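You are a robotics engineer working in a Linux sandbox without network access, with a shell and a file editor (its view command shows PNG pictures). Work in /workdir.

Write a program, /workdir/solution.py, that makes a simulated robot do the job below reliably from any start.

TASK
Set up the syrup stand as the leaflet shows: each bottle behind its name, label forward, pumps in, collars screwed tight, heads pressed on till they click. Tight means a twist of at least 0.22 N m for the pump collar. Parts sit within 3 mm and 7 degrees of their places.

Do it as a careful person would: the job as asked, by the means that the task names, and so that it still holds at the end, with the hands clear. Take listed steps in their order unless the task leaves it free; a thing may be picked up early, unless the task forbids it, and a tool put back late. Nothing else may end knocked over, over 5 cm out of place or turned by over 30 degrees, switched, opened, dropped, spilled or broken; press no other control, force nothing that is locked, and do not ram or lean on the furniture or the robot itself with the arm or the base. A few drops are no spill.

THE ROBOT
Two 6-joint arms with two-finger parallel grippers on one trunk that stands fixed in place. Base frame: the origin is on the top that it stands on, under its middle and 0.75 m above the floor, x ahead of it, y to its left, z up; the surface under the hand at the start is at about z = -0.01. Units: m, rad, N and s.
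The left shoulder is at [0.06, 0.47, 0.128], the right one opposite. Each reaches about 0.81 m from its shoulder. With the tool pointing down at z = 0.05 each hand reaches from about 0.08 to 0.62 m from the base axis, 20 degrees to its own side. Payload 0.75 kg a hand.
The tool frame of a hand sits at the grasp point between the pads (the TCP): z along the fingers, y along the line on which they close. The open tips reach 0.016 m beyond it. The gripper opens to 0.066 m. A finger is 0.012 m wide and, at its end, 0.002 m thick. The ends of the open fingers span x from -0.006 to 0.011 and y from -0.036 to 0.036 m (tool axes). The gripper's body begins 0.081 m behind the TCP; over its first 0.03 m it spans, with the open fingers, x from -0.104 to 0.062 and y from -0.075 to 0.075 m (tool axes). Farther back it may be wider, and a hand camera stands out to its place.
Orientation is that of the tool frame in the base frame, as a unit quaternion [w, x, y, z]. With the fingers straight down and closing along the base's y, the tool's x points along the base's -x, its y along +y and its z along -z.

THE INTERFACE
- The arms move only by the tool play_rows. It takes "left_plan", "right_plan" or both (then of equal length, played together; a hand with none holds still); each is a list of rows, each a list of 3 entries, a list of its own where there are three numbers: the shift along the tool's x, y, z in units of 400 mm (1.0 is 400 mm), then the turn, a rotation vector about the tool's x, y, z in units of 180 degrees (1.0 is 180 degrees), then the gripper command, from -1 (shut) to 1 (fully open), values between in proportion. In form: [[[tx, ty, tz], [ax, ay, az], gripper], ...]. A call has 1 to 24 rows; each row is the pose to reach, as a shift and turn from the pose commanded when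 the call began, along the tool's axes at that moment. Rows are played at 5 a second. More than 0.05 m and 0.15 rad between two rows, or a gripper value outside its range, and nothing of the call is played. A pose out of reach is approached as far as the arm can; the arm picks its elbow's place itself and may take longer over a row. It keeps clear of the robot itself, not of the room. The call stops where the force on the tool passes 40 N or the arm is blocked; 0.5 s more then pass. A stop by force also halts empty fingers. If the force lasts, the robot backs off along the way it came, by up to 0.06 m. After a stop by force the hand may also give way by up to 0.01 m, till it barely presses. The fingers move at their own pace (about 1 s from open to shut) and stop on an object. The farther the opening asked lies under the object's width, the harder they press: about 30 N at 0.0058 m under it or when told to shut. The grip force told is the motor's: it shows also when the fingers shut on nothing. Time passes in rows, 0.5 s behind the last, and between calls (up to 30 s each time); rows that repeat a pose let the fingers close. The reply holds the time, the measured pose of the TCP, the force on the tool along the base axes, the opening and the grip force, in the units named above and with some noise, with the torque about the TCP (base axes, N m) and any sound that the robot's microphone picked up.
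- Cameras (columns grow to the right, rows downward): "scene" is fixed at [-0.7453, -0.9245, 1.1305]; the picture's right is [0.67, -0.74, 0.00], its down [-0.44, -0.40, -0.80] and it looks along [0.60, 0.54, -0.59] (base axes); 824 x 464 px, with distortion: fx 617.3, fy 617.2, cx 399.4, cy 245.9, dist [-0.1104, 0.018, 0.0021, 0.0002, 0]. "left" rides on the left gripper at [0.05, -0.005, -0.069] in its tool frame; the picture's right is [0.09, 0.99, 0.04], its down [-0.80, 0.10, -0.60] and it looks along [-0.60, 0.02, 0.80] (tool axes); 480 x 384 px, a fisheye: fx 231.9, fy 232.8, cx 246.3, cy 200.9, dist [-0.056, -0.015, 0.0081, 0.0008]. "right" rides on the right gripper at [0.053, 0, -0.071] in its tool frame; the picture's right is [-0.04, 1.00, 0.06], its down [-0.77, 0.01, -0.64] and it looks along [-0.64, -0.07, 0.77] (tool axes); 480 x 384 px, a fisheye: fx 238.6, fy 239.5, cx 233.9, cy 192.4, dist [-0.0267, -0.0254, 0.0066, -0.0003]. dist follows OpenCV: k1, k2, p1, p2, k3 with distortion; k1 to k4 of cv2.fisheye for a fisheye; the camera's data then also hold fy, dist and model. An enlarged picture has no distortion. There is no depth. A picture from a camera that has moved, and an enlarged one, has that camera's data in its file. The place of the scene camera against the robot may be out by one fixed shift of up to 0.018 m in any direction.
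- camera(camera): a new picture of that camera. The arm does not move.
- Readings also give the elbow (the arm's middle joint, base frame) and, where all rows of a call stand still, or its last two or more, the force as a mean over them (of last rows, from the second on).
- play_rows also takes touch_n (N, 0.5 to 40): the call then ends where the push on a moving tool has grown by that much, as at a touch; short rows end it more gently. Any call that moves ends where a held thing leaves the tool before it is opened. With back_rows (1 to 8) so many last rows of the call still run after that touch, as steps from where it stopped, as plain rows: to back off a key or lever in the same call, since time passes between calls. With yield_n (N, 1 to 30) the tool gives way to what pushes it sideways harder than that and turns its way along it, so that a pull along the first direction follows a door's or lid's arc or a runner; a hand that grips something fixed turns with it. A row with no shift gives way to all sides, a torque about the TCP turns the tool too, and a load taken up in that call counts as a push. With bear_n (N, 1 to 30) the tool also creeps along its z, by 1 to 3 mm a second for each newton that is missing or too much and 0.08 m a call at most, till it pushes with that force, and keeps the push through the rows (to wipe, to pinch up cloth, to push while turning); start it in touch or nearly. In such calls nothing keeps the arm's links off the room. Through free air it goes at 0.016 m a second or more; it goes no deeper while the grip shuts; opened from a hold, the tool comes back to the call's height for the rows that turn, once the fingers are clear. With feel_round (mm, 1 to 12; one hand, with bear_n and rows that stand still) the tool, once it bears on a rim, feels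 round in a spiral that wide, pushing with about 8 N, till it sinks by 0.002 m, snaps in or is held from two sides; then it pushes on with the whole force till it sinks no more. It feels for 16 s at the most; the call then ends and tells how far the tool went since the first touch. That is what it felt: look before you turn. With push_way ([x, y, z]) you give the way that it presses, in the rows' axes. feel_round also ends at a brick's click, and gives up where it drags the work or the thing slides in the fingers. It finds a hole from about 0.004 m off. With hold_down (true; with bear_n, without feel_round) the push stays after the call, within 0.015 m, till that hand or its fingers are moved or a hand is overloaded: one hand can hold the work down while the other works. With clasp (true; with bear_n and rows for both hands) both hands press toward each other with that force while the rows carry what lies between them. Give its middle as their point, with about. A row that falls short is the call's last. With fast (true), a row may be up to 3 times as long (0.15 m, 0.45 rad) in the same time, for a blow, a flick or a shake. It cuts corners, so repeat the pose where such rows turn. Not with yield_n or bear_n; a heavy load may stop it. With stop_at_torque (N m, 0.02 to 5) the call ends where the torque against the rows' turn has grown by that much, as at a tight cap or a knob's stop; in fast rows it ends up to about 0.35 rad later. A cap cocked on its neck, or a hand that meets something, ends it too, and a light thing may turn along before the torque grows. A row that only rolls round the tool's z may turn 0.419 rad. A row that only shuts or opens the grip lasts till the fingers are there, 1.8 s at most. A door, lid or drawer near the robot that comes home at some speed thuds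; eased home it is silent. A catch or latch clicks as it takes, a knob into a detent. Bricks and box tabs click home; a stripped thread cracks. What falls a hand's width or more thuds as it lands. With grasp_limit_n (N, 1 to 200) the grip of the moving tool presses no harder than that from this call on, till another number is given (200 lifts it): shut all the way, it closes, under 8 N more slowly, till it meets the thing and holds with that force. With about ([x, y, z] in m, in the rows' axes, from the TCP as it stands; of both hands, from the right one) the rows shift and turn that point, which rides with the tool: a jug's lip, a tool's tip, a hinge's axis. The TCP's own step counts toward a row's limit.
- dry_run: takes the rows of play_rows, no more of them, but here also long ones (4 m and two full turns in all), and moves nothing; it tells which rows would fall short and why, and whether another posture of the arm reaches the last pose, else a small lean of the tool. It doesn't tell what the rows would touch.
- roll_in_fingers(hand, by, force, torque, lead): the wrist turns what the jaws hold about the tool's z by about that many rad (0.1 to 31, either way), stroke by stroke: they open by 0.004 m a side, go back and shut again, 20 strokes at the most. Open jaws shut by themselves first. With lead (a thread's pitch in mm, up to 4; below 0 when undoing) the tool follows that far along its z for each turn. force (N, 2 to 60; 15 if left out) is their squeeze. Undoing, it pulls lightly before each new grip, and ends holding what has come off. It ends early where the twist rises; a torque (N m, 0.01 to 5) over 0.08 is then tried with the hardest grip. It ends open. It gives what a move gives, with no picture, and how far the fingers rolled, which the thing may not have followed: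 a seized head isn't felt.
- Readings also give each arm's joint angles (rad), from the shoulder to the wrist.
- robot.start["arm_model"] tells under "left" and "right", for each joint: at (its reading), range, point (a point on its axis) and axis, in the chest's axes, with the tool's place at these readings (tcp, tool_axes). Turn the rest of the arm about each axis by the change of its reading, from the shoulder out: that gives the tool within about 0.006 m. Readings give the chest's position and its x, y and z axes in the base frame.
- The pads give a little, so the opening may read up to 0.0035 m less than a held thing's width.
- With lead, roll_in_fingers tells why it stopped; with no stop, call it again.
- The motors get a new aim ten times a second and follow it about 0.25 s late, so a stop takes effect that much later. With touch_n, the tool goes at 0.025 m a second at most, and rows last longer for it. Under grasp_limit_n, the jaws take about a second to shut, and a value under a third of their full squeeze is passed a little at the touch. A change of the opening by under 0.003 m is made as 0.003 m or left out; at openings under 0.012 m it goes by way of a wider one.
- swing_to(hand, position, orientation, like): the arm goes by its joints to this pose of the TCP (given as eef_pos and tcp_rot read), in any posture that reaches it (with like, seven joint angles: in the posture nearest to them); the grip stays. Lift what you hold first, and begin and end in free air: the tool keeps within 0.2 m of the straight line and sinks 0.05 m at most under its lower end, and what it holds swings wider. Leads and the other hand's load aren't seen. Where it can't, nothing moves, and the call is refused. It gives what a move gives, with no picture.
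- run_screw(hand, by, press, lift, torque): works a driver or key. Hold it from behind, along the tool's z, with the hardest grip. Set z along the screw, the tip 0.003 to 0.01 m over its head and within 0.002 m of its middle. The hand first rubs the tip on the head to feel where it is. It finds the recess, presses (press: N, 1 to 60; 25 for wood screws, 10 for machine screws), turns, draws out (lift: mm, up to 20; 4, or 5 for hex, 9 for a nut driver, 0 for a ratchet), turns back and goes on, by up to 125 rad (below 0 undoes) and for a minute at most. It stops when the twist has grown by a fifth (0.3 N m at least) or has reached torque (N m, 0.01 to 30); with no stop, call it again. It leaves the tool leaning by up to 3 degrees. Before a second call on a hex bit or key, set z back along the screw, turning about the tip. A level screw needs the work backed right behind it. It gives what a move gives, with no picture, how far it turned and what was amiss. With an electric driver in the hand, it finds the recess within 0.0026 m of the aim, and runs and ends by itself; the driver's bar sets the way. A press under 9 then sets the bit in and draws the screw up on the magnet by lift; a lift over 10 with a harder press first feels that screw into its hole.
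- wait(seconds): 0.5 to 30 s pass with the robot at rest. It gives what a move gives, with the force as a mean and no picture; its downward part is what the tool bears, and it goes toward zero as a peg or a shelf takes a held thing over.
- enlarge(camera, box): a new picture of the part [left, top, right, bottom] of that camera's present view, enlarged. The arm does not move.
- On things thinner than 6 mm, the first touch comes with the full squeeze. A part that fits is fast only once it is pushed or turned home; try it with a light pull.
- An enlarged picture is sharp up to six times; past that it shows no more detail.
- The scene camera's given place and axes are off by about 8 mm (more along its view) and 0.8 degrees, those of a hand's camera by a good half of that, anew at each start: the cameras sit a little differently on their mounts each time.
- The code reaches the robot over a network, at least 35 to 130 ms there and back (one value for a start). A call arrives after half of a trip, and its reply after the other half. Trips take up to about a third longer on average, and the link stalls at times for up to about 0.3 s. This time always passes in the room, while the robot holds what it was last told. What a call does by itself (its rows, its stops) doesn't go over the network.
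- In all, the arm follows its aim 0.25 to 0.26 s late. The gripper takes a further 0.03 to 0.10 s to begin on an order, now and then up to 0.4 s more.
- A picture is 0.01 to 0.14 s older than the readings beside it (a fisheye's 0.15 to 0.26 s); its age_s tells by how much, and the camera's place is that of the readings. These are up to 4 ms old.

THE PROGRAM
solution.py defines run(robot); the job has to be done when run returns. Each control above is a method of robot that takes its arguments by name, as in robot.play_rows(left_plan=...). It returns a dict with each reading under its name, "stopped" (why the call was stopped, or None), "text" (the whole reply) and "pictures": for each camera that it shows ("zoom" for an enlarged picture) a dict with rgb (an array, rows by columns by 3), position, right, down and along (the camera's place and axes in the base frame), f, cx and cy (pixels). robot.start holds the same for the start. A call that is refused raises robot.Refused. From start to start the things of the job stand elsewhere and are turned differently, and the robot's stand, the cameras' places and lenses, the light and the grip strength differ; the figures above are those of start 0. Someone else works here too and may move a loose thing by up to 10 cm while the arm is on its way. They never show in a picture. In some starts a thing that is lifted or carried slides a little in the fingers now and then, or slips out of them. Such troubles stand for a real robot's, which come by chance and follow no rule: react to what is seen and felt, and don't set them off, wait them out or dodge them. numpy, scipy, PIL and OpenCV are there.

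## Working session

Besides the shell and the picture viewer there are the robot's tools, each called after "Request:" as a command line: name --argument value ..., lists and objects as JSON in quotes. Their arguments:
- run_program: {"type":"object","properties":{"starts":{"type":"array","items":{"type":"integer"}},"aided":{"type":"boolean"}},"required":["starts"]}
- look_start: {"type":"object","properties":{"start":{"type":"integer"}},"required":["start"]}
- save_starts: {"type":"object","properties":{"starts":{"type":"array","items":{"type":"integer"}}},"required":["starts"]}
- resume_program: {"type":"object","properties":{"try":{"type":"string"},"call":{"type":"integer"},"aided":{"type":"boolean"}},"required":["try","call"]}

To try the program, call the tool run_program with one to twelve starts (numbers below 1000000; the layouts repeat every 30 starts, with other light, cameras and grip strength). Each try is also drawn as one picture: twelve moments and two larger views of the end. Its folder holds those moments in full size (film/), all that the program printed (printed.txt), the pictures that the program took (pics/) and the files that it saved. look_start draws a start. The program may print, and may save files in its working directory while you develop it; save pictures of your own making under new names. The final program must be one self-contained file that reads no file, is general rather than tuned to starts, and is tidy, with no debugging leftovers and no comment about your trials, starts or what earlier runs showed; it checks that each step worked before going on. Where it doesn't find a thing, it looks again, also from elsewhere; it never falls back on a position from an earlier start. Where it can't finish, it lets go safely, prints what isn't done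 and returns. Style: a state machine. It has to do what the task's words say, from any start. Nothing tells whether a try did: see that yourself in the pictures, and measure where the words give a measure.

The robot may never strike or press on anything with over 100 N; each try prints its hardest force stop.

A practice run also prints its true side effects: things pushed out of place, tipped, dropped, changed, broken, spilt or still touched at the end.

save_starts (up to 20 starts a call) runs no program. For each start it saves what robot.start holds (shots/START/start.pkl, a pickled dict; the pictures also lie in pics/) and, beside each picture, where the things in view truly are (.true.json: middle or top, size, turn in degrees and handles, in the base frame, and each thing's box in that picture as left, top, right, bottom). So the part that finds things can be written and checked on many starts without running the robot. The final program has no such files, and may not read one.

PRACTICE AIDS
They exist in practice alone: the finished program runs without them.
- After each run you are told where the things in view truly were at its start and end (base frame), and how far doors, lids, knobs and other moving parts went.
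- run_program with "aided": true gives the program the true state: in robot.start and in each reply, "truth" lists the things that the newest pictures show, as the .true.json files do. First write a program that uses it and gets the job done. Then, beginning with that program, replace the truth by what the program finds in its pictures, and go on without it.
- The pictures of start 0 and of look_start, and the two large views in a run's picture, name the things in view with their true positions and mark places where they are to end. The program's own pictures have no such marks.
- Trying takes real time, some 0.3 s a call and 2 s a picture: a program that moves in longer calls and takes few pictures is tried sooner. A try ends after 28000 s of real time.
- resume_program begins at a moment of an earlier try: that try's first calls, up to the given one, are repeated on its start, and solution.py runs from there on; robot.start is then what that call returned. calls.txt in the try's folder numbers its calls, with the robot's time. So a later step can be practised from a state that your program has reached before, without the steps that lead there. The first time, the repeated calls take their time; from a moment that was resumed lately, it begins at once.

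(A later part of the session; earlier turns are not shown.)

```bash
cd /workdir && cat src/8_handling.py
```

```text
# ------------------------------------------------------------ planning grips

PINCH = np.array([0.0035, 0, 0.010])
ALL_ROUND = range(0, 360, 15)
BESIDE_SPOUT = (60, 75, 90, 105, 120, 240, 255, 270, 285, 300)
# In a part's own frame: the point that is pinched and the width there; headings and pitches of the tool (degrees,
# the best pitch first). Then the straight way up that the hand needs where it is taken and where it is fitted,
# the slide in the fingers that is harmless, and how far the open fingers draw back before they rise.
Handle = collections.namedtuple("Handle", "point width headings pitches rise_from rise_to slide back", defaults=[0])
HANDLES = {
    "bottle": Handle(0.058 * EZ, 2 * BOTTLE_HALF, (0, 90, 180, 270), (15, 25, 5, 35, 45), 0.08, 0.036, 0.01),
    "pump": Handle(0.1175 * EZ, 0.0151, ALL_ROUND, (20, 30, 10, 40, 50, 58, 66), 0.115, 0.115, 0.006),
    "collar": Handle(0.008 * EZ, 2 * COLLAR_RADIUS, ALL_ROUND, (10, 20, 0, 30), 0.04, 0.065, 0.004),
    "head": Handle(0.013 * EZ, 2 * HEAD_RADIUS, BESIDE_SPOUT, (10, 20, 0, 30), 0.04, 0.04, 0.0055),
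}
# What differs for a part that is hemmed in, and for one that has fallen over by one or two quarter turns.
HEMMED_IN = [dict(pitches=(0, 15, 30, -15, 42, -30, 52))]
HEMMED_IN_HEAD = [dict(HEMMED_IN[0], headings=(45, 135, 225, 315)),
                  dict(HEMMED_IN[0], headings=(0, 180), point=np.array([0, -0.0147, 0.011]), width=0.053)]
TIPPED = {1: dict(pitches=(52, -42, 60, -52, -38, 48, -75, 105, 90, -90)),
          2: dict(pitches=(142, -132, -128, 138, -165, 180))}
TIPPED_PART = {("bottle", 1): dict(point=MIDDLE["bottle"] * EZ, rise_to=0.08),
               ("head", 1): dict(point=3.5 * MM * EZ, headings=(13, 167, 193, 347), back=0.015),
               ("head", 2): dict(point=0.009 * EZ, back=0.015)}
Move = collections.namedtuple("Move", "merit arm thing handle hold target slot", defaults=[None])


def handles(thing):
    """The ways to hold a thing as it stands or lies, the usual one first."""
    if thing.tipped:
        changes = [TIPPED[thing.tipped] | TIPPED_PART.get((thing.kind, thing.tipped), {})]
    else:
        changes = [{}] + HEMMED_IN + HEMMED_IN_HEAD * (thing.kind == "head")
    return [HANDLES[thing.kind]._replace(**change) for change in changes]


class GripPlanner:
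    """Finds how a thing is best held so that it can be both taken and set down."""

    def __init__(self, world, arms, thing, slot=None, handle=None):
        self.world, self.arms, self.thing, self.handle = world, arms, thing, handle or handles(thing)[0]
        mates = [other for other in world.things if other is thing or slot is not None and other.slot == slot]
        self.at_source = {arm: Obstacles(world, arm, [thing]) for arm in arms}
        self.at_target = {arm: Obstacles(world, arm, mates) for arm in arms}
        hand = hand_points(open_gap(world, self.handle))
        self.bulk = hand[hand[:, 2] < (0.007 if thing.kind == "pump" else np.inf)]
        self.known = {}

    def hold(self, azimuth, pitch):
        """The tool's pose in the thing's frame."""
        R = tool_rot(azimuth * DEG, pitch * DEG)
        return Pose(self.world.scale * self.handle.point - R @ PINCH, R)

    def merit(self, obstacles, tool, rise):
        """From 0 to 1, how easily and freely the tool comes straight down to a pose; below 0 if it can't."""
        if abs(tool.R[2, 1]) > 0.1 or tool(HAND_BODY)[:, 2].min() < self.world.table:
            return -1
        arm, key = obstacles.arm, (obstacles, rise, *np.round(np.r_[tool.p, tool.R[:, 0], tool.R[:, 2]], 3))
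            merit = min(arm.ease(tool), arm.ease(tool.raised(rise)) + 0.02, 0.3) / 0.27 - 0.1
            if merit > 0:
                room = min(obstacles.clearance(tool.raised(height), self.bulk) for height in (0, rise / 2, rise))
                merit = min(merit, (room - 3 * MM) / 0.012, 10 * (1 - arm.strain(tool, self.thing.weight)))
            self.known[key] = merit

    def best(self, source, target, rise):
        """The best move from one pose to another, or None. A round thing may end turned."""
        turns = ALL_ROUND if self.thing.kind in ROUND else [0]
        targets, best = [target @ Pose(R=rz(turn * DEG)) for turn in turns], None
        ways = itertools.product(enumerate(self.handle.pitches), self.arms, self.handle.headings)
        for (rank, pitch), arm, azimuth in ways:
            hold = self.hold(azimuth, pitch)
            failures = sum(abs(move.hold.tilt - hold.tilt) < DEG for move in self.world.failed_moves if move.arm is arm)
            most = (1 - 0.08 * rank) * 0.8 ** failures**2
            if best and best.merit >= most:
                continue
            taking = self.merit(self.at_source[arm], source @ hold, self.handle.rise_from)
            for end in targets if taking > 0 else []:
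                setting = self.merit(self.at_target[arm], end @ hold, rise)
                merit = most * (min(taking, setting) + taking * setting) / 2
                if setting > 0 and (not best or merit > best.merit):
                    best = Move(merit, arm, self.thing, self.handle, hold, end)
        return best

    def stops(self, lie):
        """Poses in which the thing can be left in a lie on free places of the table, the best place first."""
        yaws = [0] if self.thing.kind in ROUND and abs(lie.R[2, 2]) > 0.7 else np.arange(0, 360, 30) * DEG
        world, obstacles, points = self.world, self.at_source[self.arms[0]], self.world.points(self.thing.kind)
        ahead, aside = np.arange(0.1, 0.36, 0.02), np.arange(-0.24, 0.25, 0.02)
        places = np.array(list(itertools.product(ahead, aside, [world.table])))
        room = np.minimum(obstacles.distance(places + 0.01 * EZ), 0.075)
        room -= 0.03 * abs(places[:, 1] - world.stand.pose.p[1] / 2)
        for _ in range(8):
            if room.max() < 0.045:
                return
            place = places[room.argmax()]
            room[norm(places - place, axis=1) < 0.05] = 0
            for stop in (pose @ lie for pose in Pose(place).turned(yaws)):
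                if obstacles.distance(stop(points)).min() > 0.008:
                    yield stop

    def relay(self, target, handle):
        """The best move by a handle to a free place of the table from which the target can be reached, or None."""
        world, source, best = self.world, self.thing.pose, None
        taker = GripPlanner(world, self.arms, self.thing, handle=handle)
        foot = np.r_[source(world.middle(self.thing.kind))[:2], world.table]
        for stop in self.stops(source.moved(-foot) if self.thing.tipped else Pose()):
            second = self.best(stop, target, self.handle.rise_to)
            first = second and taker.best(source, stop, handle.rise_from)
            if first and (not best or first.merit * second.merit > best.merit):
                best = first._replace(merit=first.merit * second.merit)
                if best.merit > 0.85:
                    break
        return best


def choose_move(world, arms, kind, slots):
    """The next move of a part toward one of the slots, which are tried in their order."""
    moves, pairs = [], []
    fallen = [thing for thing in world.loose(kind) if thing.tipped and kind != "pump"]
    for slot in slots:
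        seat = world.seat(kind, slot)
        for thing in world.loose(kind):
            if thing.flavour in (None, world.order[slot]) and thing not in fallen:
                planner = GripPlanner(world, arms, thing, slot)
                move = planner.best(thing.pose, seat, planner.handle.rise_to)
                moves += [move._replace(slot=slot)] if move else []
                pairs += [(planner, seat)] if thing.tipped or kind != "pump" else []
        if any(move.merit > 0.2 or kind == "pump" for move in moves):
            break
    else:
        moves += [move._replace(merit=move.merit / 4) for move in relay_moves(pairs)]
    for thing in [] if moves else fallen:
        moves += righting_moves(world, arms, thing)
    if not moves:
        raise Trouble(f"no {kind} can be brought to its place")
    return max(moves, key=lambda move: move.merit)


def relay_moves(pairs):
    """Moves by way of a free place for the first of some pairs of planner and target that has any."""
    moves = []
    for planner, target in itertools.takewhile(lambda _: not moves, pairs):
        for handle in handles(planner.thing):
            moves += filter(None, [planner.relay(target, handle)])
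            if any(move.merit > 0.2 for move in moves):
                break
    return moves


def righting_moves(world, arms, thing):
    """Moves that bring a fallen thing a quarter turn nearer to upright, or else lay it so that this can be done."""
    planner = GripPlanner(world, arms, thing)
    lie = world.lying(thing.kind, 90, 150, planner.handle.width / 2) if thing.tipped == 2 else Pose()
    targets = list(planner.stops(lie))
    moves = list(filter(None, (planner.best(thing.pose, target, planner.handle.rise_to) for target in targets)))
    return moves or relay_moves((planner, target) for target in targets[:12])


def open_gap(world, handle):
    return min(world.scale * handle.width + 0.018, FULL_GAP)


# ------------------------------------------------------------------ handling


class Lost(Trouble):
    """A thing isn't where it was thought to be."""

    def __init__(self, thing, how):
        super().__init__(f"the {thing} {how}")
        self.thing = thing


class Misplaced(Lost):
    """A thing is in sight, but doesn't sit as it should."""


def headroom(world, thing):
    """How far the tool has to rise from its hold on a thing for the fingers to be over it."""
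    return ((world.points(thing.kind) - world.scale * thing.handle.point) @ thing.resting.R[2]).max() + 0.022


def grasps(world, arm, thing):
    """Whether the fingers' gap is that of the thing."""
    return abs(arm.gap() + MM - world.scale * thing.handle.width) < 4 * MM


def take(world, move):
    """Grips a thing, lifts it a little and sees that it follows."""
    arm, thing, handle = move.arm, move.thing, move.handle
    arm.opening, thing.handle = FULL_GAP, handle
    above = headroom(world, thing)
    approach(world, arm, (thing.pose @ move.hold).raised(above))
    if not measure(world, thing, close_view(world, arm, thing, 0.014), 0.012):
        raise Lost(thing, "is not where it was")
    thing.home, tool = thing.pose, thing.pose @ move.hold
    arm.opening = open_gap(world, handle)
    arm.move(tool.raised(above - 0.008))
    arm.settle(tool.raised(above - 0.008), PINCH, 1.5 * MM)
    arm.move(tool.raised(5 * MM), 0.008)
    arm.settle(tool, PINCH, 0.6 * MM, 4)
    arm.grip(0)
    if not grasps(world, arm, thing):
        raise Lost(thing, "is not in the fingers")
    arm.held, arm.in_hand = thing, move.hold.inv()
    arm.move(arm.pose().raised(0.06 if thing.kind == "pump" else 0.02), 0.008)
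    if check_hold(world, arm) > handle.slide:
        raise Misplaced(thing, "has slid in the fingers")
    if thing.kind == "pump":
        arm.move(tool.raised(handle.rise_from), 0.01)


def check_hold(world, arm):
    """Measures how the held thing sits in the fingers, where it may have slid and swung. Gives how far it has slid."""
    thing, scale = arm.held, world.scale
    if arm.empty():
        raise Trouble(f"the {thing} has left the fingers")
    view = close_view(world, arm, thing, 0.012)
    outline = pump_outline if thing.kind == "pump" else world.outline(thing)
    guess, closing = view.tool @ arm.in_hand, view.tool.R[:, 1]
    axes = np.array([np.cross(closing, guess.R[:, 2]), closing, guess.R[:, 2]])
    spread = [3 * MM, MM, 3 * MM, 0.3 * DEG, 2 * DEG, {"bottle": 0.2 * DEG, "head": 3 * DEG}.get(thing.kind, 1e-4)]
    fits = [Fit(outline, scale, view, guess, spread, 2 * MM, axes.T)]
    pinch, twists = view.tool @ Pose(PINCH), np.arange(-24, 25, 8) * DEG if thing.kind == "head" else [0]
    doubtful = fits[0].match < (0.7 if thing.kind == "head" else 0.9)
    for drop in (0, 0.015, 0.03):
        for swing in np.arange(-14, 15, 2) * DEG if doubtful else []:
            poses = (pinch @ Pose(R=rotm(swing * EY)) @ pinch.inv() @ guess).raised(-drop).turned(twists)
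            start, = search(outline, scale, view, poses, 0.011, axes=axes[::2])
            fits.append(Fit(outline, scale, view, start, spread, 2 * MM, axes.T))
        fit = max(fits, key=lambda fit: fit.match + 0.06 * (fit is fits[0]))
        if fit.match > 0.8:
            break
    if fit.match < (0.4 if thing.kind == "collar" else 0.55):
        raise Misplaced(thing, "can't be made out in the fingers")
    before, arm.in_hand = arm.in_hand, view.tool.inv() @ fit.pose
    return norm(arm.in_hand.inv()(PINCH) - before.inv()(PINCH))


def let_go(world, arm):
    """Opens the fingers and draws them up from the thing."""
    arm.relax()
    thing, tool = arm.held, arm.pose()
    thing.pose, arm.held = tool @ arm.in_hand, None
    thing.pose = thing.resting
    arm.grip(open_gap(world, thing.handle))
    if thing.handle.back:
        arm.move(arm.drawn_in(tool @ Pose(-thing.handle.back * EZ)), 0.004)
    arm.move(arm.drawn_in((tool @ Pose(-thing.handle.back * EZ)).raised(headroom(world, thing))), 0.01)


def set_down(world, arm, target):
    """Stands the held thing on the table, or a pump in its holder."""
    hover = target.raised(HANDLES["pump"].rise_from if arm.held.kind == "pump" else 0.03) @ arm.in_hand.inv()
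    off = arm.off(hover, arm.in_hand.p)
    if norm(off[:2]) > 0.01 or norm(off[3:]) > 20 * DEG:
        approach(world, arm, hover)
        with contextlib.suppress(Misplaced):
            check_hold(world, arm)
    arm.lower(target.raised(-0.01) @ arm.in_hand.inv(), arm.in_hand.p, 2.0, 6 * MM, free=0.02)
    borne = arm.pose() @ arm.in_hand
    arm.held.home = borne.raised(target.p[2] - borne.p[2])
    arm.in_hand = arm.pose().inv() @ arm.held.home


def sight(world, arm, pump, hover):
    """Measures a pump in the stand from near the hover pose, looking past the fingers and their load."""
    marks = pump.pose(world.scale * np.outer((PUMP_STEP - 0.01, PUMP_HEIGHT), EZ))
    bodies = finger_pieces(arm.gap()) + [arm.in_hand(body) for body in world.bodies(arm.held.kind)]
    screens = [cv2.convexHull(project(arm.lens, arm.mount().inv()(body)).astype(np.float32)) for body in bodies]
    obstacles, points = Obstacles(world, arm), carried_points(world, arm)
    for tip, ahead, aside, up in sorted(itertools.product(range(5), range(4), range(-2, 3), range(4)), key=norm):
        pose = hover @ Pose(PINCH, rotm(-EY * tip * 8 * DEG)) @ Pose(0.015 * np.array([-ahead, aside, 0]) - PINCH)
        pose = pose.raised(0.02 * up + 0.002 * tip)
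        pixels = project(arm.lens, (pose @ arm.mount()).inv()(marks))
        margin = min(-cv2.pointPolygonTest(screen, tuple(pixel), True) for screen in screens for pixel in pixels)
        if (margin > 0.15 * arm.lens["f"] and in_sight(arm, pose, marks[0]) and arm.ease(pose) > 0
                and obstacles.clearance(pose, points) > 3 * MM and plan_travel(world, arm, pose)):
            approach(world, arm, pose)
            return measure(world, pump, close_view(world, arm, pump, 0.012), 0.01, tilt=DEG)
    raise Trouble(f"the pump can't be seen past the {arm.held}")


def seen_height(world, arm, thing):
    """How high a thing is seen to be, which may have been lifted a little; not a number if it isn't seen."""
    seen = copy.copy(thing)
    seen.pose = thing.pose.raised(5 * MM)
    return seen.pose.p[2] if measure(world, seen, close_view(world, arm, seen, 0.012), 0.008, tilt=DEG) else np.nan


def peck(world, arm, seat, height, rim, depth, spacing, push=2.0, below=None):
    """Brings the held thing down past a narrow place, trying all round its aim. Gives the seat as found.

    height: where on the thing the narrow place meets it; rim: how far over its seat the thing is borne if it
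    doesn't fit; depth: how much lower it is surely in; below: a part that comes up with it once it has caught.
    """
    for number in range(24):
        aim = seat.moved(spacing * np.sqrt(number) * level(2.4 * number))
        goal, point = aim.raised(rim - depth) @ arm.in_hand.inv(), arm.in_hand(height * EZ)
        arm.settle(goal.raised(depth + 4 * MM), point, tries=2)
        if arm.lower(goal, point, push, free=depth + 2 * MM) < 1.5 * MM:
            return aim
        before = below and seen_height(world, arm, below)
        arm.nudge(goal, point, 9 * MM if below else arm.off(goal, point)[2] + depth + 4 * MM, learn=0.2)
        if below and seen_height(world, arm, below) > before + 4 * MM:
            arm.lower(goal, point, push)
            return aim
        if number % 4 == 0:
            check_hold(world, arm)
    raise Trouble(f"the {arm.held} doesn't go in")


def fit_bottle(world, arm, slot, target):
    """Stands the held bottle in its pocket."""
    rim = world.scale * POCKET_DEPTH
    approach(world, arm, target.raised(rim + 0.014) @ arm.in_hand.inv())
    check_hold(world, arm)
    if not measure(world, world.stand, close_view(world, arm, world.stand, 0.005), 0.008, 4 * DEG):
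        raise Lost(world.stand, "is not where it was")
    seat = peck(world, arm, world.pocket(slot), 0, rim, 7 * MM, 0.6 * MM)
    if arm.lower(seat.raised(-0.01) @ arm.in_hand.inv(), arm.in_hand.p, 4.0) > 0.016:
        raise Trouble("the bottle doesn't go down in its pocket")


def fit_pump(world, arm, slot, target):
    """Lowers the held pump into its bottle."""
    bottle, scale = world.fitted("bottle", slot), world.scale
    approach(world, arm, target.raised(scale * PUMP_SEAT + 0.012) @ arm.in_hand.inv())
    check_hold(world, arm)
    visible = in_sight(arm, arm.pose(), bottle.pose.p)
    if visible and not measure(world, bottle, close_view(world, arm, bottle, 0.008), 0.008, 4 * DEG):
        raise Lost(bottle, "is not where it was")
    goal = Pose(world.seat("pump", slot).p, target.R) @ arm.in_hand.inv()
    arm.settle(goal.raised(scale * PUMP_SEAT + 0.008), arm.in_hand.p, 1.5 * MM)
    arm.move(goal.raised(scale * PUMP_SEAT - 0.012), 0.008)
    if -arm.off(goal, arm.in_hand.p)[2] > scale * PUMP_SEAT - 0.006:
        raise Trouble("the pump's tube misses the bottle")
    arm.move(goal.raised(0.045), 0.008)
    if arm.lower(goal.raised(-0.01), arm.in_hand(0.08 * EZ), 3.0, 6 * MM, free=0.05) > 0.016:
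        raise Trouble("the pump doesn't go down in the bottle")


def fit_collar(world, arm, slot, target):
    """Lowers the held collar over the pump onto the bottle's thread."""
    pump, scale = world.fitted("pump", slot), world.scale
    tip = scale * (PUMP_HEIGHT - COLLAR_SEAT)
    if not sight(world, arm, pump, target.raised(tip + 0.012) @ arm.in_hand.inv()):
        raise Lost(pump, "is not where it was")
    check_hold(world, arm)
    rim = scale * (PUMP_STEP - COLLAR_SEAT - COLLAR_ROOF)
    seat = Pose(pump.pose(scale * PUMP_STEP * EZ), target.R).raised(scale * (COLLAR_SEAT - PUMP_STEP))
    goal = seat @ arm.in_hand.inv()
    arm.move(goal.raised(tip + 0.01), 0.008)
    arm.settle(goal.raised(tip + 0.006), arm.in_hand.p, 1.5 * MM)
    arm.move(goal.raised(rim + 6 * MM), 0.006)
    seat = peck(world, arm, seat, scale * COLLAR_ROOF, rim, 6 * MM, 0.5 * MM)
    arm.lower(seat @ arm.in_hand.inv(), arm.in_hand.p, 4.0)


def press(arm, goal, point, most):
    """Pushes down ever harder, till a click is heard or a point of the tool sinks to the goal or drifts aside."""
    for push in range(8, most + 1, 2):
        off = arm.off(goal, point)
        if arm.link.clicked() or off[2] > 0 or norm(off[:2]) > 3 * MM or norm(arm.reading("contact_force")) > 33:
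            break
        arm.nudge(goal, point, -MM, push=push, learn=0)


def fit_head(world, arm, slot, target):
    """Pushes the held head onto the pump's tip till it clicks or the fingers slide."""
    pump, socket = world.fitted("pump", slot), world.scale * HEAD_SOCKET
    if not sight(world, arm, pump, target.raised(socket + 0.014) @ arm.in_hand.inv()):
        raise Lost(pump, "is not where it was")
    seat = world.seat("head", slot)
    arm.move(seat.raised(socket + 0.012) @ arm.in_hand.inv(), 0.008)
    check_hold(world, arm)
    arm.link.sounds = ""
    seat = peck(world, arm, seat, 0, socket, 0.55 * socket, 0.6 * MM, push=10.0, below=world.fitted("collar", slot))
    press(arm, seat.raised(-MM) @ arm.in_hand.inv(), arm.in_hand.p, 26)
    arm.in_hand = arm.pose().inv() @ seat


def press_head(world, arms, head):
    """Presses on a head's top with the tips of both fingers, as upright as may be, till it clicks."""
    planner, top = GripPlanner(world, arms, head, head.slot), world.scale * HEAD_HEIGHT * EZ

    def tips(pitch):
        """The point of the fingertips that bears: their middle, or their lower edge."""
        return np.array([FINGER[0, 2] if pitch else FINGER[0, 1:3].mean(), 0, FINGER[0, 0]])

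    def hold(azimuth, pitch):
        R = tool_rot(azimuth * DEG, pitch * DEG)
        return head.pose.upright() @ Pose(top - R @ tips(pitch), R)

    def merit(way):
        arm, azimuth, pitch = way
        return min(planner.merit(planner.at_target[arm], hold(azimuth, pitch), 0.015), 0.1) - pitch / 400

    arm, azimuth, pitch = max(itertools.product(arms, ALL_ROUND, (0, 4, 8, 14, 20, 30)), key=merit)
    make_room(world, arms, arm)
    arm.opening = FULL_GAP
    approach(world, arm, hold(azimuth, pitch).raised(0.015))
    if not measure(world, head, close_view(world, arm, head, 0.01), 0.006, tilt=2 * DEG):
        raise Lost(head, "is not on the pump")
    goal, point = hold(azimuth, pitch), tips(pitch)
    arm.grip(0.012)
    arm.settle(goal.raised(0.006), point, 0.6 * MM)
    arm.lower(goal.raised(-0.008), point, 4.0, 3 * MM, free=0.012)
    press(arm, goal.raised(-0.008), point, 30)
    arm.relax()
    arm.move(goal.raised(0.015), 0.008)
    arm.grip(FULL_GAP)
    return arm
```

```bash
cd /workdir && cat src/7_finding.py src/91_screwing.py src/92_job.py
```

```text
# ------------------------------------------------------------------- finding

SURVEY = [(0.08, 0.25), (0.1, 0.08), (0.22, 0.02), (0.36, 0.03), (0.46, 0.15), (0.33, 0.17), (0.2, 0.2), (0.22, 0.34),
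          (0.35, 0.33), (0.48, 0.32)]
SURVEY += [(x, -y) for x, y in SURVEY] + [(0.5, -0.46), (0.33, -0.46)]
# The share of its outline by which a thing is first known, and by which a part is known again in its place.
LEAST_MATCH = {"stand": 0.7, "bottle": 0.55, "pump": 0.6, "collar": 0.65, "head": 0.75}
LEAST_MATCH_AGAIN = 0.55
EYE_CATCH = {"bottle": 0.06, "holder": HOLDER_HEIGHT, "pump": PUMP_STEP}
ROUND = ("pump", "collar")


def measure(world, thing, view, reach, turn=8 * DEG, tilt=0.3 * DEG):
    """Corrects the pose of a thing that is about where it is thought to be. Gives its match, 0 if it isn't there."""
    outline, turn = world.outline(thing), 0 if thing.kind in ROUND and thing.tipped != 1 else turn
    poses = thing.resting.swivelled(np.linspace(-turn, turn, 2 * int(turn / (4 * DEG)) + 1), world.middle(thing.kind))
    spread = [0.01, 0.01, (0.1 if thing.tipped else 3) * MM, tilt, tilt, turn + 1e-4]
    guesses = [thing.resting] + search(outline, world.scale, view, poses, reach, 3, steps=14)
    fits = [Fit(outline, world.scale, view, guess, spread, 1.5 * MM) for guess in guesses]
    fit = max(fits, key=lambda fit: fit.match)
    again = thing in world.things and thing is not world.stand and fit.match > LEAST_MATCH_AGAIN
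    if (again or fit.match > LEAST_MATCH[thing.kind]) and abs(fit.pose.p[2] - thing.pose.p[2]) < 0.008:
        world.shift(thing, fit.pose)
        return fit.match
    return 0.0


def label_contrasts(world, bottle, view):
    """For each face that the view shows, by its quarter turns, how much it has of the label's bands."""
    contrasts = {}
    heights = [np.linspace(low, high, 11)[2:-2] for low, high in zip(LABEL_BANDS, LABEL_BANDS[1:])]
    bands = np.array([[(x, -BOTTLE_HALF, z) for x in np.linspace(-0.01, 0.01, 9) for z in band] for band in heights])
    for quarter in range(4):
        pose = bottle.pose @ Pose(R=rz(quarter * np.pi / 2))
        points = pose(world.scale * bands)
        pixels = view.pixels(points)
        if unit(view.camera.p - points.mean((0, 1))) @ pose.R[:, 1] < -0.17 and view.shows(pixels).mean() > 0.9:
            low, middle, high = np.log(sample(view.rgb, pixels).min(-1) + 8)
            contrasts[quarter] = min(np.median(low), np.median(high)) - np.percentile(middle, 25)
    return contrasts


def look_round(world, arms, thing):
    """Brings a camera to one side of a thing after another. Yields the arm each time."""
    point = thing.pose(world.scale * (MIDDLE if thing.tipped else EYE_CATCH).get(thing.kind, 0.01) * EZ)
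    slants = np.array([36, 30] if thing.kind == "bottle" and not thing.tipped else [18, 28, 8]) * DEG
    arm = min(arms, key=lambda arm: (bool(arm.held), norm(point - arm.shoulder)))
    make_room(world, arms, arm)
    out, seen = heading(point - arm.shoulder), []
    sides = list(out + np.array([0, 30, -30, 60, -60, 90, -90, 120, -120, 150, -150]) * DEG)
    while sides:
        side = max(sides, key=lambda side: min([abs(wrap(side - other)) for other in seen] + [80 * DEG]))
        sides.remove(side)
        for slant in slants:
            pose = viewpoint(world, arm, point, max(0.3 - point[2], 0.17) / np.cos(slant), side, slant)
            if pose and plan_travel(world, arm, pose):
                travel(world, arm, pose)
                seen.append(side)
                yield arm
                break


def inspect(world, arms, thing):
    """Whether a closer look confirms a thing."""
    return any(measure(world, thing, close_view(world, arm, thing, 0.014), 0.012, 16 * DEG)
               for arm in itertools.islice(look_round(world, arms, thing), 2))


def inspect_bottle(world, arms, bottle):
    """Whether closer looks confirm a bottle and show which face has the label."""
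    faces, misses = {}, 0
    for arm in look_round(world, arms, bottle):
        view = close_view(world, arm, bottle, 0.016)
        if measure(world, bottle, view, 0.014, 8 * DEG if faces else 44 * DEG):
            faces.update(label_contrasts(world, bottle, view))
        else:
            misses += 1
        labelled = [quarter for quarter in faces if faces[quarter] > 0.25] or set(range(4)) - set(faces)
        if len(labelled) == 1:
            bottle.pose = bottle.pose @ Pose(R=rz(labelled.pop() * np.pi / 2))
            return True
        if misses > 1 + len(faces):
            break
    return False


def inspect_lying(world, arms, thing):
    """Whether closer looks confirm a part that may lie in any of its ways. It gets the one that matches best."""
    ways = [Thing(thing.kind, pose @ world.lying(thing.kind, *lie), thing.flavour)
            for lie in LIES[thing.kind] for pose in thing.pose.turned([0, np.pi])]
    thing.pose, matches = ways[0].pose, np.zeros(len(ways))
    for number, arm in enumerate(itertools.islice(look_round(world, arms, thing), 3)):
        view = close_view(world, arm, thing, 0.03)
        matches += [measure(world, way, view, 0.014, (8 if match else 90) * DEG) for way, match in zip(ways, matches)]
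        thing.pose = ways[matches.argmax()].pose
        if (number or matches.any()) and not any(way.tipped and match for way, match in zip(ways, matches)):
            break
    return matches.any()


def inspect_holder(world, arms, holder):
    """The pumps that closer looks show in the holder."""
    seats = [holder.pose @ Pose(world.scale * np.array([slot * HOLDER_PITCH, 0, HOLDER_HEIGHT - PUMP_SEAT]))
             for slot in (-1, 0, 1)]
    pumps, found = [Thing("pump", seat) for seat in seats], []
    for arm in itertools.islice(look_round(world, arms, holder), 2):
        found += [pump for pump in pumps
                  if pump not in found and measure(world, pump, close_view(world, arm, pump, 0.014), 0.012)]
        if len(found) >= world.missing("pump"):
            break
    return found


def identify(world, arms, views):
    """Adds to the world what is missing in it and is found in the views."""
    chart = world.chart(views)

    def candidates(kind, spot, *flavour):
        missing = functools.partial(world.missing, kind, *flavour)
        poses = spot(chart, world.table, world.scale, *flavour) if missing() else []
        fresh = (Thing(kind, pose, *flavour) for pose in poses
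                 if all(norm((pose.p - other.pose(world.middle(other.kind)))[:2]) > 0.02 for other in world.things))
        return itertools.takewhile(lambda _: missing(), itertools.islice(fresh, missing() + 4))

    def seek(kind, spot, confirm, *flavour):
        for thing in candidates(kind, spot, *flavour):
            if confirm(world, arms, thing):
                world.things.append(thing)

    for (spot, confirm), flavour in itertools.product(
            [(spot_bottles, inspect_bottle), (spot_fallen_bottles, inspect_lying)], FLAVOURS):
        seek("bottle", spot, confirm, flavour)
    seek("collar", spot_collars, inspect_lying)
    seek("head", spot_heads, inspect_lying)
    for holder in candidates("holder", spot_holders):
        pumps = inspect_holder(world, arms, holder)
        if len(pumps) >= world.missing("pump"):
            world.things += [holder] + pumps
    if not world.missing("holder"):
        seek("pump", spot_fallen_pumps, inspect_lying)
    world.places += [thing.pose.p for thing in world.things]


def survey(world, arms, places):
    """Looks at places of the table from above and takes up what is found there."""
    views = []
    for x, y in places:
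        arm = min(arms, key=lambda arm: abs(arm.shoulder[1] - y))
        make_room(world, arms, arm)
        views += filter(None, [overlook(world, arm, x, y)])
    for view, thing in itertools.product(views, world.things):
        for body in world.bodies(thing.kind) if thing.slot is not None else []:
            view.hide(thing.pose(body))
    if views:
        identify(world, arms, views)


def refind_stand(world, arms):
    """Looks for the stand anew. Gives how far it has been moved."""
    stand, before = world.stand, world.stand.pose
    for (x, y), arm in itertools.product([before.p[:2]] + STAND_SEARCH, [arm for arm in arms if not arm.held]):
        make_room(world, arms, arm)
        view = overlook(world, arm, x, y)
        for guess in [before] + [pose for pose, order in spot_stand(view) if order == world.order] if view else []:
            world.shift(stand, Pose([*guess.p[:2], before.p[2]], guess.R))
            if measure(world, stand, close_view(world, arm, stand, 0.02), 0.015):
                return norm(stand.pose.p - before.p)
            world.shift(stand, before)
    raise Trouble("the stand was not found")




# ------------------------------------------------------------------ screwing

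STROKE_STEP = 7.5
# Twists as the wrist reads them, with its own friction: the collar has met its seat; it is tight, with a margin.
SEATED_TWIST, TIGHT_TWIST = 0.12, 0.38


def gauge_collar(world, arm, slot):
    """Measures a collar on its pump. Gives how much higher it stands than when it is tight."""
    pump, collar, scale = world.fitted("pump", slot), world.fitted("collar", slot), world.scale
    view = close_view(world, arm, pump, 0.012)
    if not measure(world, pump, view, 0.008, tilt=DEG):
        raise Lost(pump, "is not where it was")
    heights = np.arange(PUMP_SEAT, PUMP_STEP, 0.25 * MM)
    near_side = COLLAR_HOLE * level(heading(pump.pose.inv()(view.camera.p))) + heights[:, None] * EZ
    _, green, blue = np.log(sample(view.rgb, view.pixels(pump.pose(scale * near_side))) + 8).T
    fading = -gaussian_filter1d(green - blue, 3, order=1)
    if fading.max() < 0.04:
        raise Lost(collar, "is not on the pump")
    foot = heights[fading.argmax()] - COLLAR_HEIGHT
    collar.pose = Fit(fitted_collar_outline, scale, view, Pose(pump.pose(scale * foot * EZ)),
                      [MM, MM, 0.1 * MM, 1e-4, 1e-4, 1e-4], 1.5 * MM).pose
    return scale * (foot - COLLAR_SEAT)


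def plan_stroke(world, arms, collar):
    """An arm, and its holds along the longest turn that it can give a collar, with the tool as upright as may be."""
    planner, strokes = GripPlanner(world, arms, collar, collar.slot), []
    for pitch, arm in itertools.product((0, 8, 16, 24, 32, -8), arms):
        holds, last = [], np.zeros(6)
        for azimuth in np.arange(360, -360, -STROKE_STEP):
            hold = planner.hold(azimuth, pitch)
            tool = Pose(collar.pose.p) @ hold
            q, free = arm.inverse(tool), planner.merit(planner.at_target[arm], tool, 0.02) > 0.1
            holds = (holds if abs(q - last).max() < 0.5 else []) + [hold] if free else []
            strokes.append((min(len(holds), 44) - abs(pitch) / 2, arm, holds))
            last = q
    _, arm, holds = max(strokes, key=lambda stroke: stroke[0])
    if len(holds) < 6:
        raise Trouble("no arm can turn the collar")
    return arm, holds


def twist(arm):
    """The torque about the upright, by the last joint alone, which has the least friction."""
    axis = arm.forward(arm.joints()).R[:, 2]
    return arm.reading("ft_torque") @ axis / axis[2]


def run_collar_down(world, arm, axis, holds):
    """One stroke with the collar in the fingers. Whether it has met its seat."""
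    sinking = world.scale * THREAD_LEAD * STROKE_STEP / 360
    poses = [axis.raised(-number * sinking) @ hold for number, hold in enumerate(holds)]
    stopped = arm.follow(poses[1:], push=2.0, learn=0, stop_at_torque=SEATED_TWIST)
    if stopped and "torque" in stopped:
        return True
    arm.insist(stopped)
    return twist(arm) > SEATED_TWIST


def tighten(arm, axis):
    """Turns a seated collar on in small steps, then its bottle back to the middle of its play. Whether it got tight."""
    hold = axis.inv() @ arm.pose()
    for turned in axis.turned(-np.arange(1, 25) * 1.5 * DEG):
        if arm.ease(turned @ hold) < 0:
            break
        arm.insist(arm.follow([turned @ hold], learn=0))
        if twist(arm) > TIGHT_TWIST:
            arm.insist(arm.follow([pose @ hold for pose in turned.turned(np.array([1.5, 3, 4.5]) * DEG)], learn=0))
            return True
    return False


def screw_collar(world, arms, slot):
    """Turns a collar down stroke by stroke till it is tight."""
    collar = world.fitted("collar", slot)
    arm, holds = plan_stroke(world, arms, collar)
    make_room(world, arms, arm)
    arm.opening = open_gap(world, collar.handle)
    approach(world, arm, Pose(collar.pose.p).raised(0.02) @ holds[0])
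    if gauge_collar(world, arm, slot) > THREAD_LENGTH + 5 * MM:
        raise Misplaced(collar, "stands too high")
    for _ in range(4 + int(4 * 360 / STROKE_STEP / len(holds))):
        axis = Pose(collar.pose.p)
        arm.move(axis @ holds[0], 0.008)
        arm.settle(axis @ holds[0], PINCH, 0.7 * MM, 3)
        arm.grip(0)
        if not grasps(world, arm, collar):
            raise Trouble("the fingers don't close on the collar")
        tight = run_collar_down(world, arm, axis, holds) and tighten(arm, axis)
        arm.grip(open_gap(world, collar.handle))
        reached = min(range(len(holds)), key=lambda number: norm(arm.readings_for(axis @ holds[number]) - arm.joints()))
        arm.insist(arm.follow([axis @ hold for hold in holds[reached::-1] + holds[:1]]))
        if gauge_collar(world, arm, slot) < 2 * MM and tight:
            return arm.move(arm.pose().raised(0.02), 0.008)
        if tight:
            break
    raise Trouble("the collar doesn't run down its thread")


# ------------------------------------------------------------- state machine

# The leaflet's steps, each with the order in which the slots are best filled.
STEPS = {"bottle": (2, 1, 0), "pump": (0, 1, 2), "collar": (0, 1, 2), "head": (0, 1, 2)}
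MOST_SETBACKS, MOST_TAKES = 6, 10
# A fit or a search that breaks down on a poor picture is a setback like any other.
SETBACKS = (Trouble, ValueError, LookupError, cv2.error)


class Job:
    """Each state is a method that does one step, checks it and gives the next state. Any trouble leads to recover."""

    def __init__(self, robot):
        self.link, self.world = Link(robot), World()
        self.arms = [Arm(self.link, name) for name in ("left", "right")]
        self.calibrated = False
        self.tours = [SURVEY, np.add(SURVEY, 0.04)]
        self.move = self.part = self.trouble = None
        self.setbacks = self.takes = 0

    def run(self):
        state = self.calibrate
        while state:
            try:
                state = state()
            except SETBACKS as trouble:
                self.trouble, self.setbacks = trouble, self.setbacks + 1
                state = self.recover if self.setbacks <= MOST_SETBACKS else self.finish

    def calibrate(self):
        for arm in self.arms:
            arm.anchor()
        for arm in self.arms:
            park(self.world, arm)
        Calibration(self.world, self.arms).run()
        self.calibrated = True
        return self.choose

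    def choose(self):
        world = self.world
        if not self.calibrated:
            return self.calibrate
        if any(arm.held for arm in self.arms):
            return self.place
        if self.tours and any(world.missing(kind) for kind in STEPS):
            return self.search
        for kind, slots in STEPS.items():
            parts = {slot: world.fitted(kind, slot) for slot in slots}
            for self.part in parts.values():
                if self.part and not self.part.done:
                    return {"collar": self.screw, "head": self.press}.get(kind, self.check)
            if not all(parts.values()):
                self.move = choose_move(world, self.arms, kind, [slot for slot in slots if not parts[slot]])
                return self.take
        return self.finish

    def search(self):
        survey(self.world, self.arms, self.tours.pop(0))
        return self.choose

    def take(self):
        self.takes += 1
        if self.takes > MOST_TAKES:
            self.trouble = Trouble(f"the {self.move.thing} doesn't come right")
            return self.finish
        make_room(self.world, self.arms, self.move.arm)
        take(self.world, self.move)
        return self.choose

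    def place(self):
        """Fits the held thing, or leaves it on the table. A fallen one is then sought anew, to see how it lies."""
        _, arm, thing, _, _, target, slot = self.move
        fallen = thing.home.tilt > 45 * DEG
        make_room(self.world, self.arms, arm)
        if slot is None:
            set_down(self.world, arm, target)
        else:
            fit = {"bottle": fit_bottle, "pump": fit_pump, "collar": fit_collar, "head": fit_head}[thing.kind]
            seat = self.world.seat(thing.kind, slot)
            fit(self.world, arm, slot, Pose(seat.p, target.R) if thing.kind in ROUND else seat)
        thing.slot = slot
        let_go(self.world, arm)
        if fallen and slot is None:
            self.forget(thing)
        return self.choose

    def screw(self):
        screw_collar(self.world, self.arms, self.part.slot)
        return self.accept

    def press(self):
        world, head = self.world, self.part
        seat = world.seat("head", head.slot)
        if not self.link.clicked():
            head.pose = seat.raised(HEAD_SOCKET / 2)
            self.move = self.move._replace(arm=press_head(world, self.arms, head))
        if not self.link.clicked():
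            raise Trouble("the head doesn't click")
        head.pose = seat
        return self.check

    def check(self):
        world, part, expected = self.world, self.part, self.part.pose
        trouble, tilt = Lost(part, "is not seen in its place"), (2 if part.kind == "head" else 0.3) * DEG
        for arm in itertools.chain([self.move.arm], itertools.islice(look_round(world, self.arms, part), 2)):
            part.pose = expected
            if measure(world, part, close_view(world, arm, part, 0.01), 0.008, tilt=tilt):
                off = world.seat(part.kind, part.slot).to(part.pose)
                if norm(off[:2]) < 5 * MM and abs(off[2]) < 6 * MM and (part.kind in ROUND or abs(off[5]) < 6 * DEG):
                    return self.accept
                trouble = Misplaced(part, "doesn't sit right")
        raise trouble

    def put_back(self):
        arm = self.move.arm
        make_room(self.world, self.arms, arm)
        set_down(self.world, arm, arm.held.home)
        let_go(self.world, arm)
        return self.choose

    def accept(self):
        self.part.done, self.setbacks, self.takes = True, 0, 0
        self.world.failed_moves.clear()
        return self.choose

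    def recover(self):
        print(f"Setback: {self.trouble}.")
        world, thing = self.world, getattr(self.trouble, "thing", None)
        world.failed_moves += filter(None, [self.move])
        self.tours = self.tours or [SURVEY + 0.04 * level(self.setbacks + 1)[:2]]
        lost = None if isinstance(self.trouble, Misplaced) else thing
        for arm in self.arms:
            if arm.held and (arm.empty() or "left the tool" in str(self.trouble)):
                arm.grip(0)
            if arm.held and arm.empty():
                arm.held.pose = arm.pose() @ arm.in_hand
                lost, arm.held = arm.held, None
                if self.move.slot is not None and norm((lost.pose.p - self.move.target.p)[:2]) < 0.01:
                    lost.pose, lost.slot = self.move.target.raised(5 * MM), self.move.slot
        unfitted = lost and lost.slot is None and lost is not world.stand
        gone = self.forget(lost) if unfitted else []
        held = next((arm.held for arm in self.arms if arm.held), None)
        if held and held is thing and norm((held.pose.p - held.home.p)[:2]) < 0.01:
            return self.put_back
        for arm in self.arms:
            withdraw(world, arm)
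        if unfitted:
            lost.pose = lost.home
            if inspect(world, self.arms, lost):
                world.things += gone
        elif lost:
            refind_stand(world, self.arms)
            if lost is not world.stand and not inspect(world, self.arms, lost) and not lost.done:
                self.forget(lost)
        elif thing and thing.kind != "head":
            thing.slot = None
        return self.put_back if held and (held is thing or self.setbacks % 3 == 0) else self.choose

    def forget(self, lost):
        """Strikes a thing from the world, so that it is sought: where it was, round about, and then everywhere."""
        gone = [lost]
        if lost.kind == "pump" and lost.slot is None and not lost.tipped and norm(lost.pose.p - lost.home.p) < 0.02:
            gone = [thing for thing in self.world.loose("pump") + self.world.loose("holder") if not thing.tipped]
        self.world.things = [thing for thing in self.world.things if thing not in gone]
        place = lost.pose(self.world.middle(lost.kind))[:2]
        self.tours = [[place], place + ring(0.09, 0, ANY_STEP, 5)[:, :2], SURVEY]
        return gone

    def finish(self):
        world = self.world
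        for arm in self.arms:
            with contextlib.suppress(*SETBACKS):
                withdraw(world, arm)
                if arm.held:
                    self.put_back()
            with contextlib.suppress(*SETBACKS):
                park(world, arm)
        undone = [f"{kind} {slot + 1}" for kind, slot in itertools.product(STEPS, range(3))
                  if not (world.fitted(kind, slot) and world.fitted(kind, slot).done)]
        if undone:
            print(f"Not done: {', '.join(undone)}. Last trouble: {self.trouble}.")
        else:
            print("The syrup stand is set up.")


def withdraw(world, arm):
    """Frees an empty hand, and draws the hand straight up till it and its load are clear."""
    if not arm.held and arm.opening < FULL_GAP:
        arm.relax()
        arm.grip(min(max(arm.gap() + 0.012, arm.opening), FULL_GAP))
    start, obstacles, points = arm.pose(), Obstacles(world, arm), carried_points(world, arm)
    for rise in np.arange(0, 0.16, 0.01):
        if obstacles.clearance(arm.drawn_in(start.raised(rise)), points) > 0.012:
            break
    if rise:
        arm.insist(arm.follow([arm.drawn_in(pose) for pose in line(start, start.raised(rise), 0.008)]))


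def run(robot):
    Job(robot).run()
```

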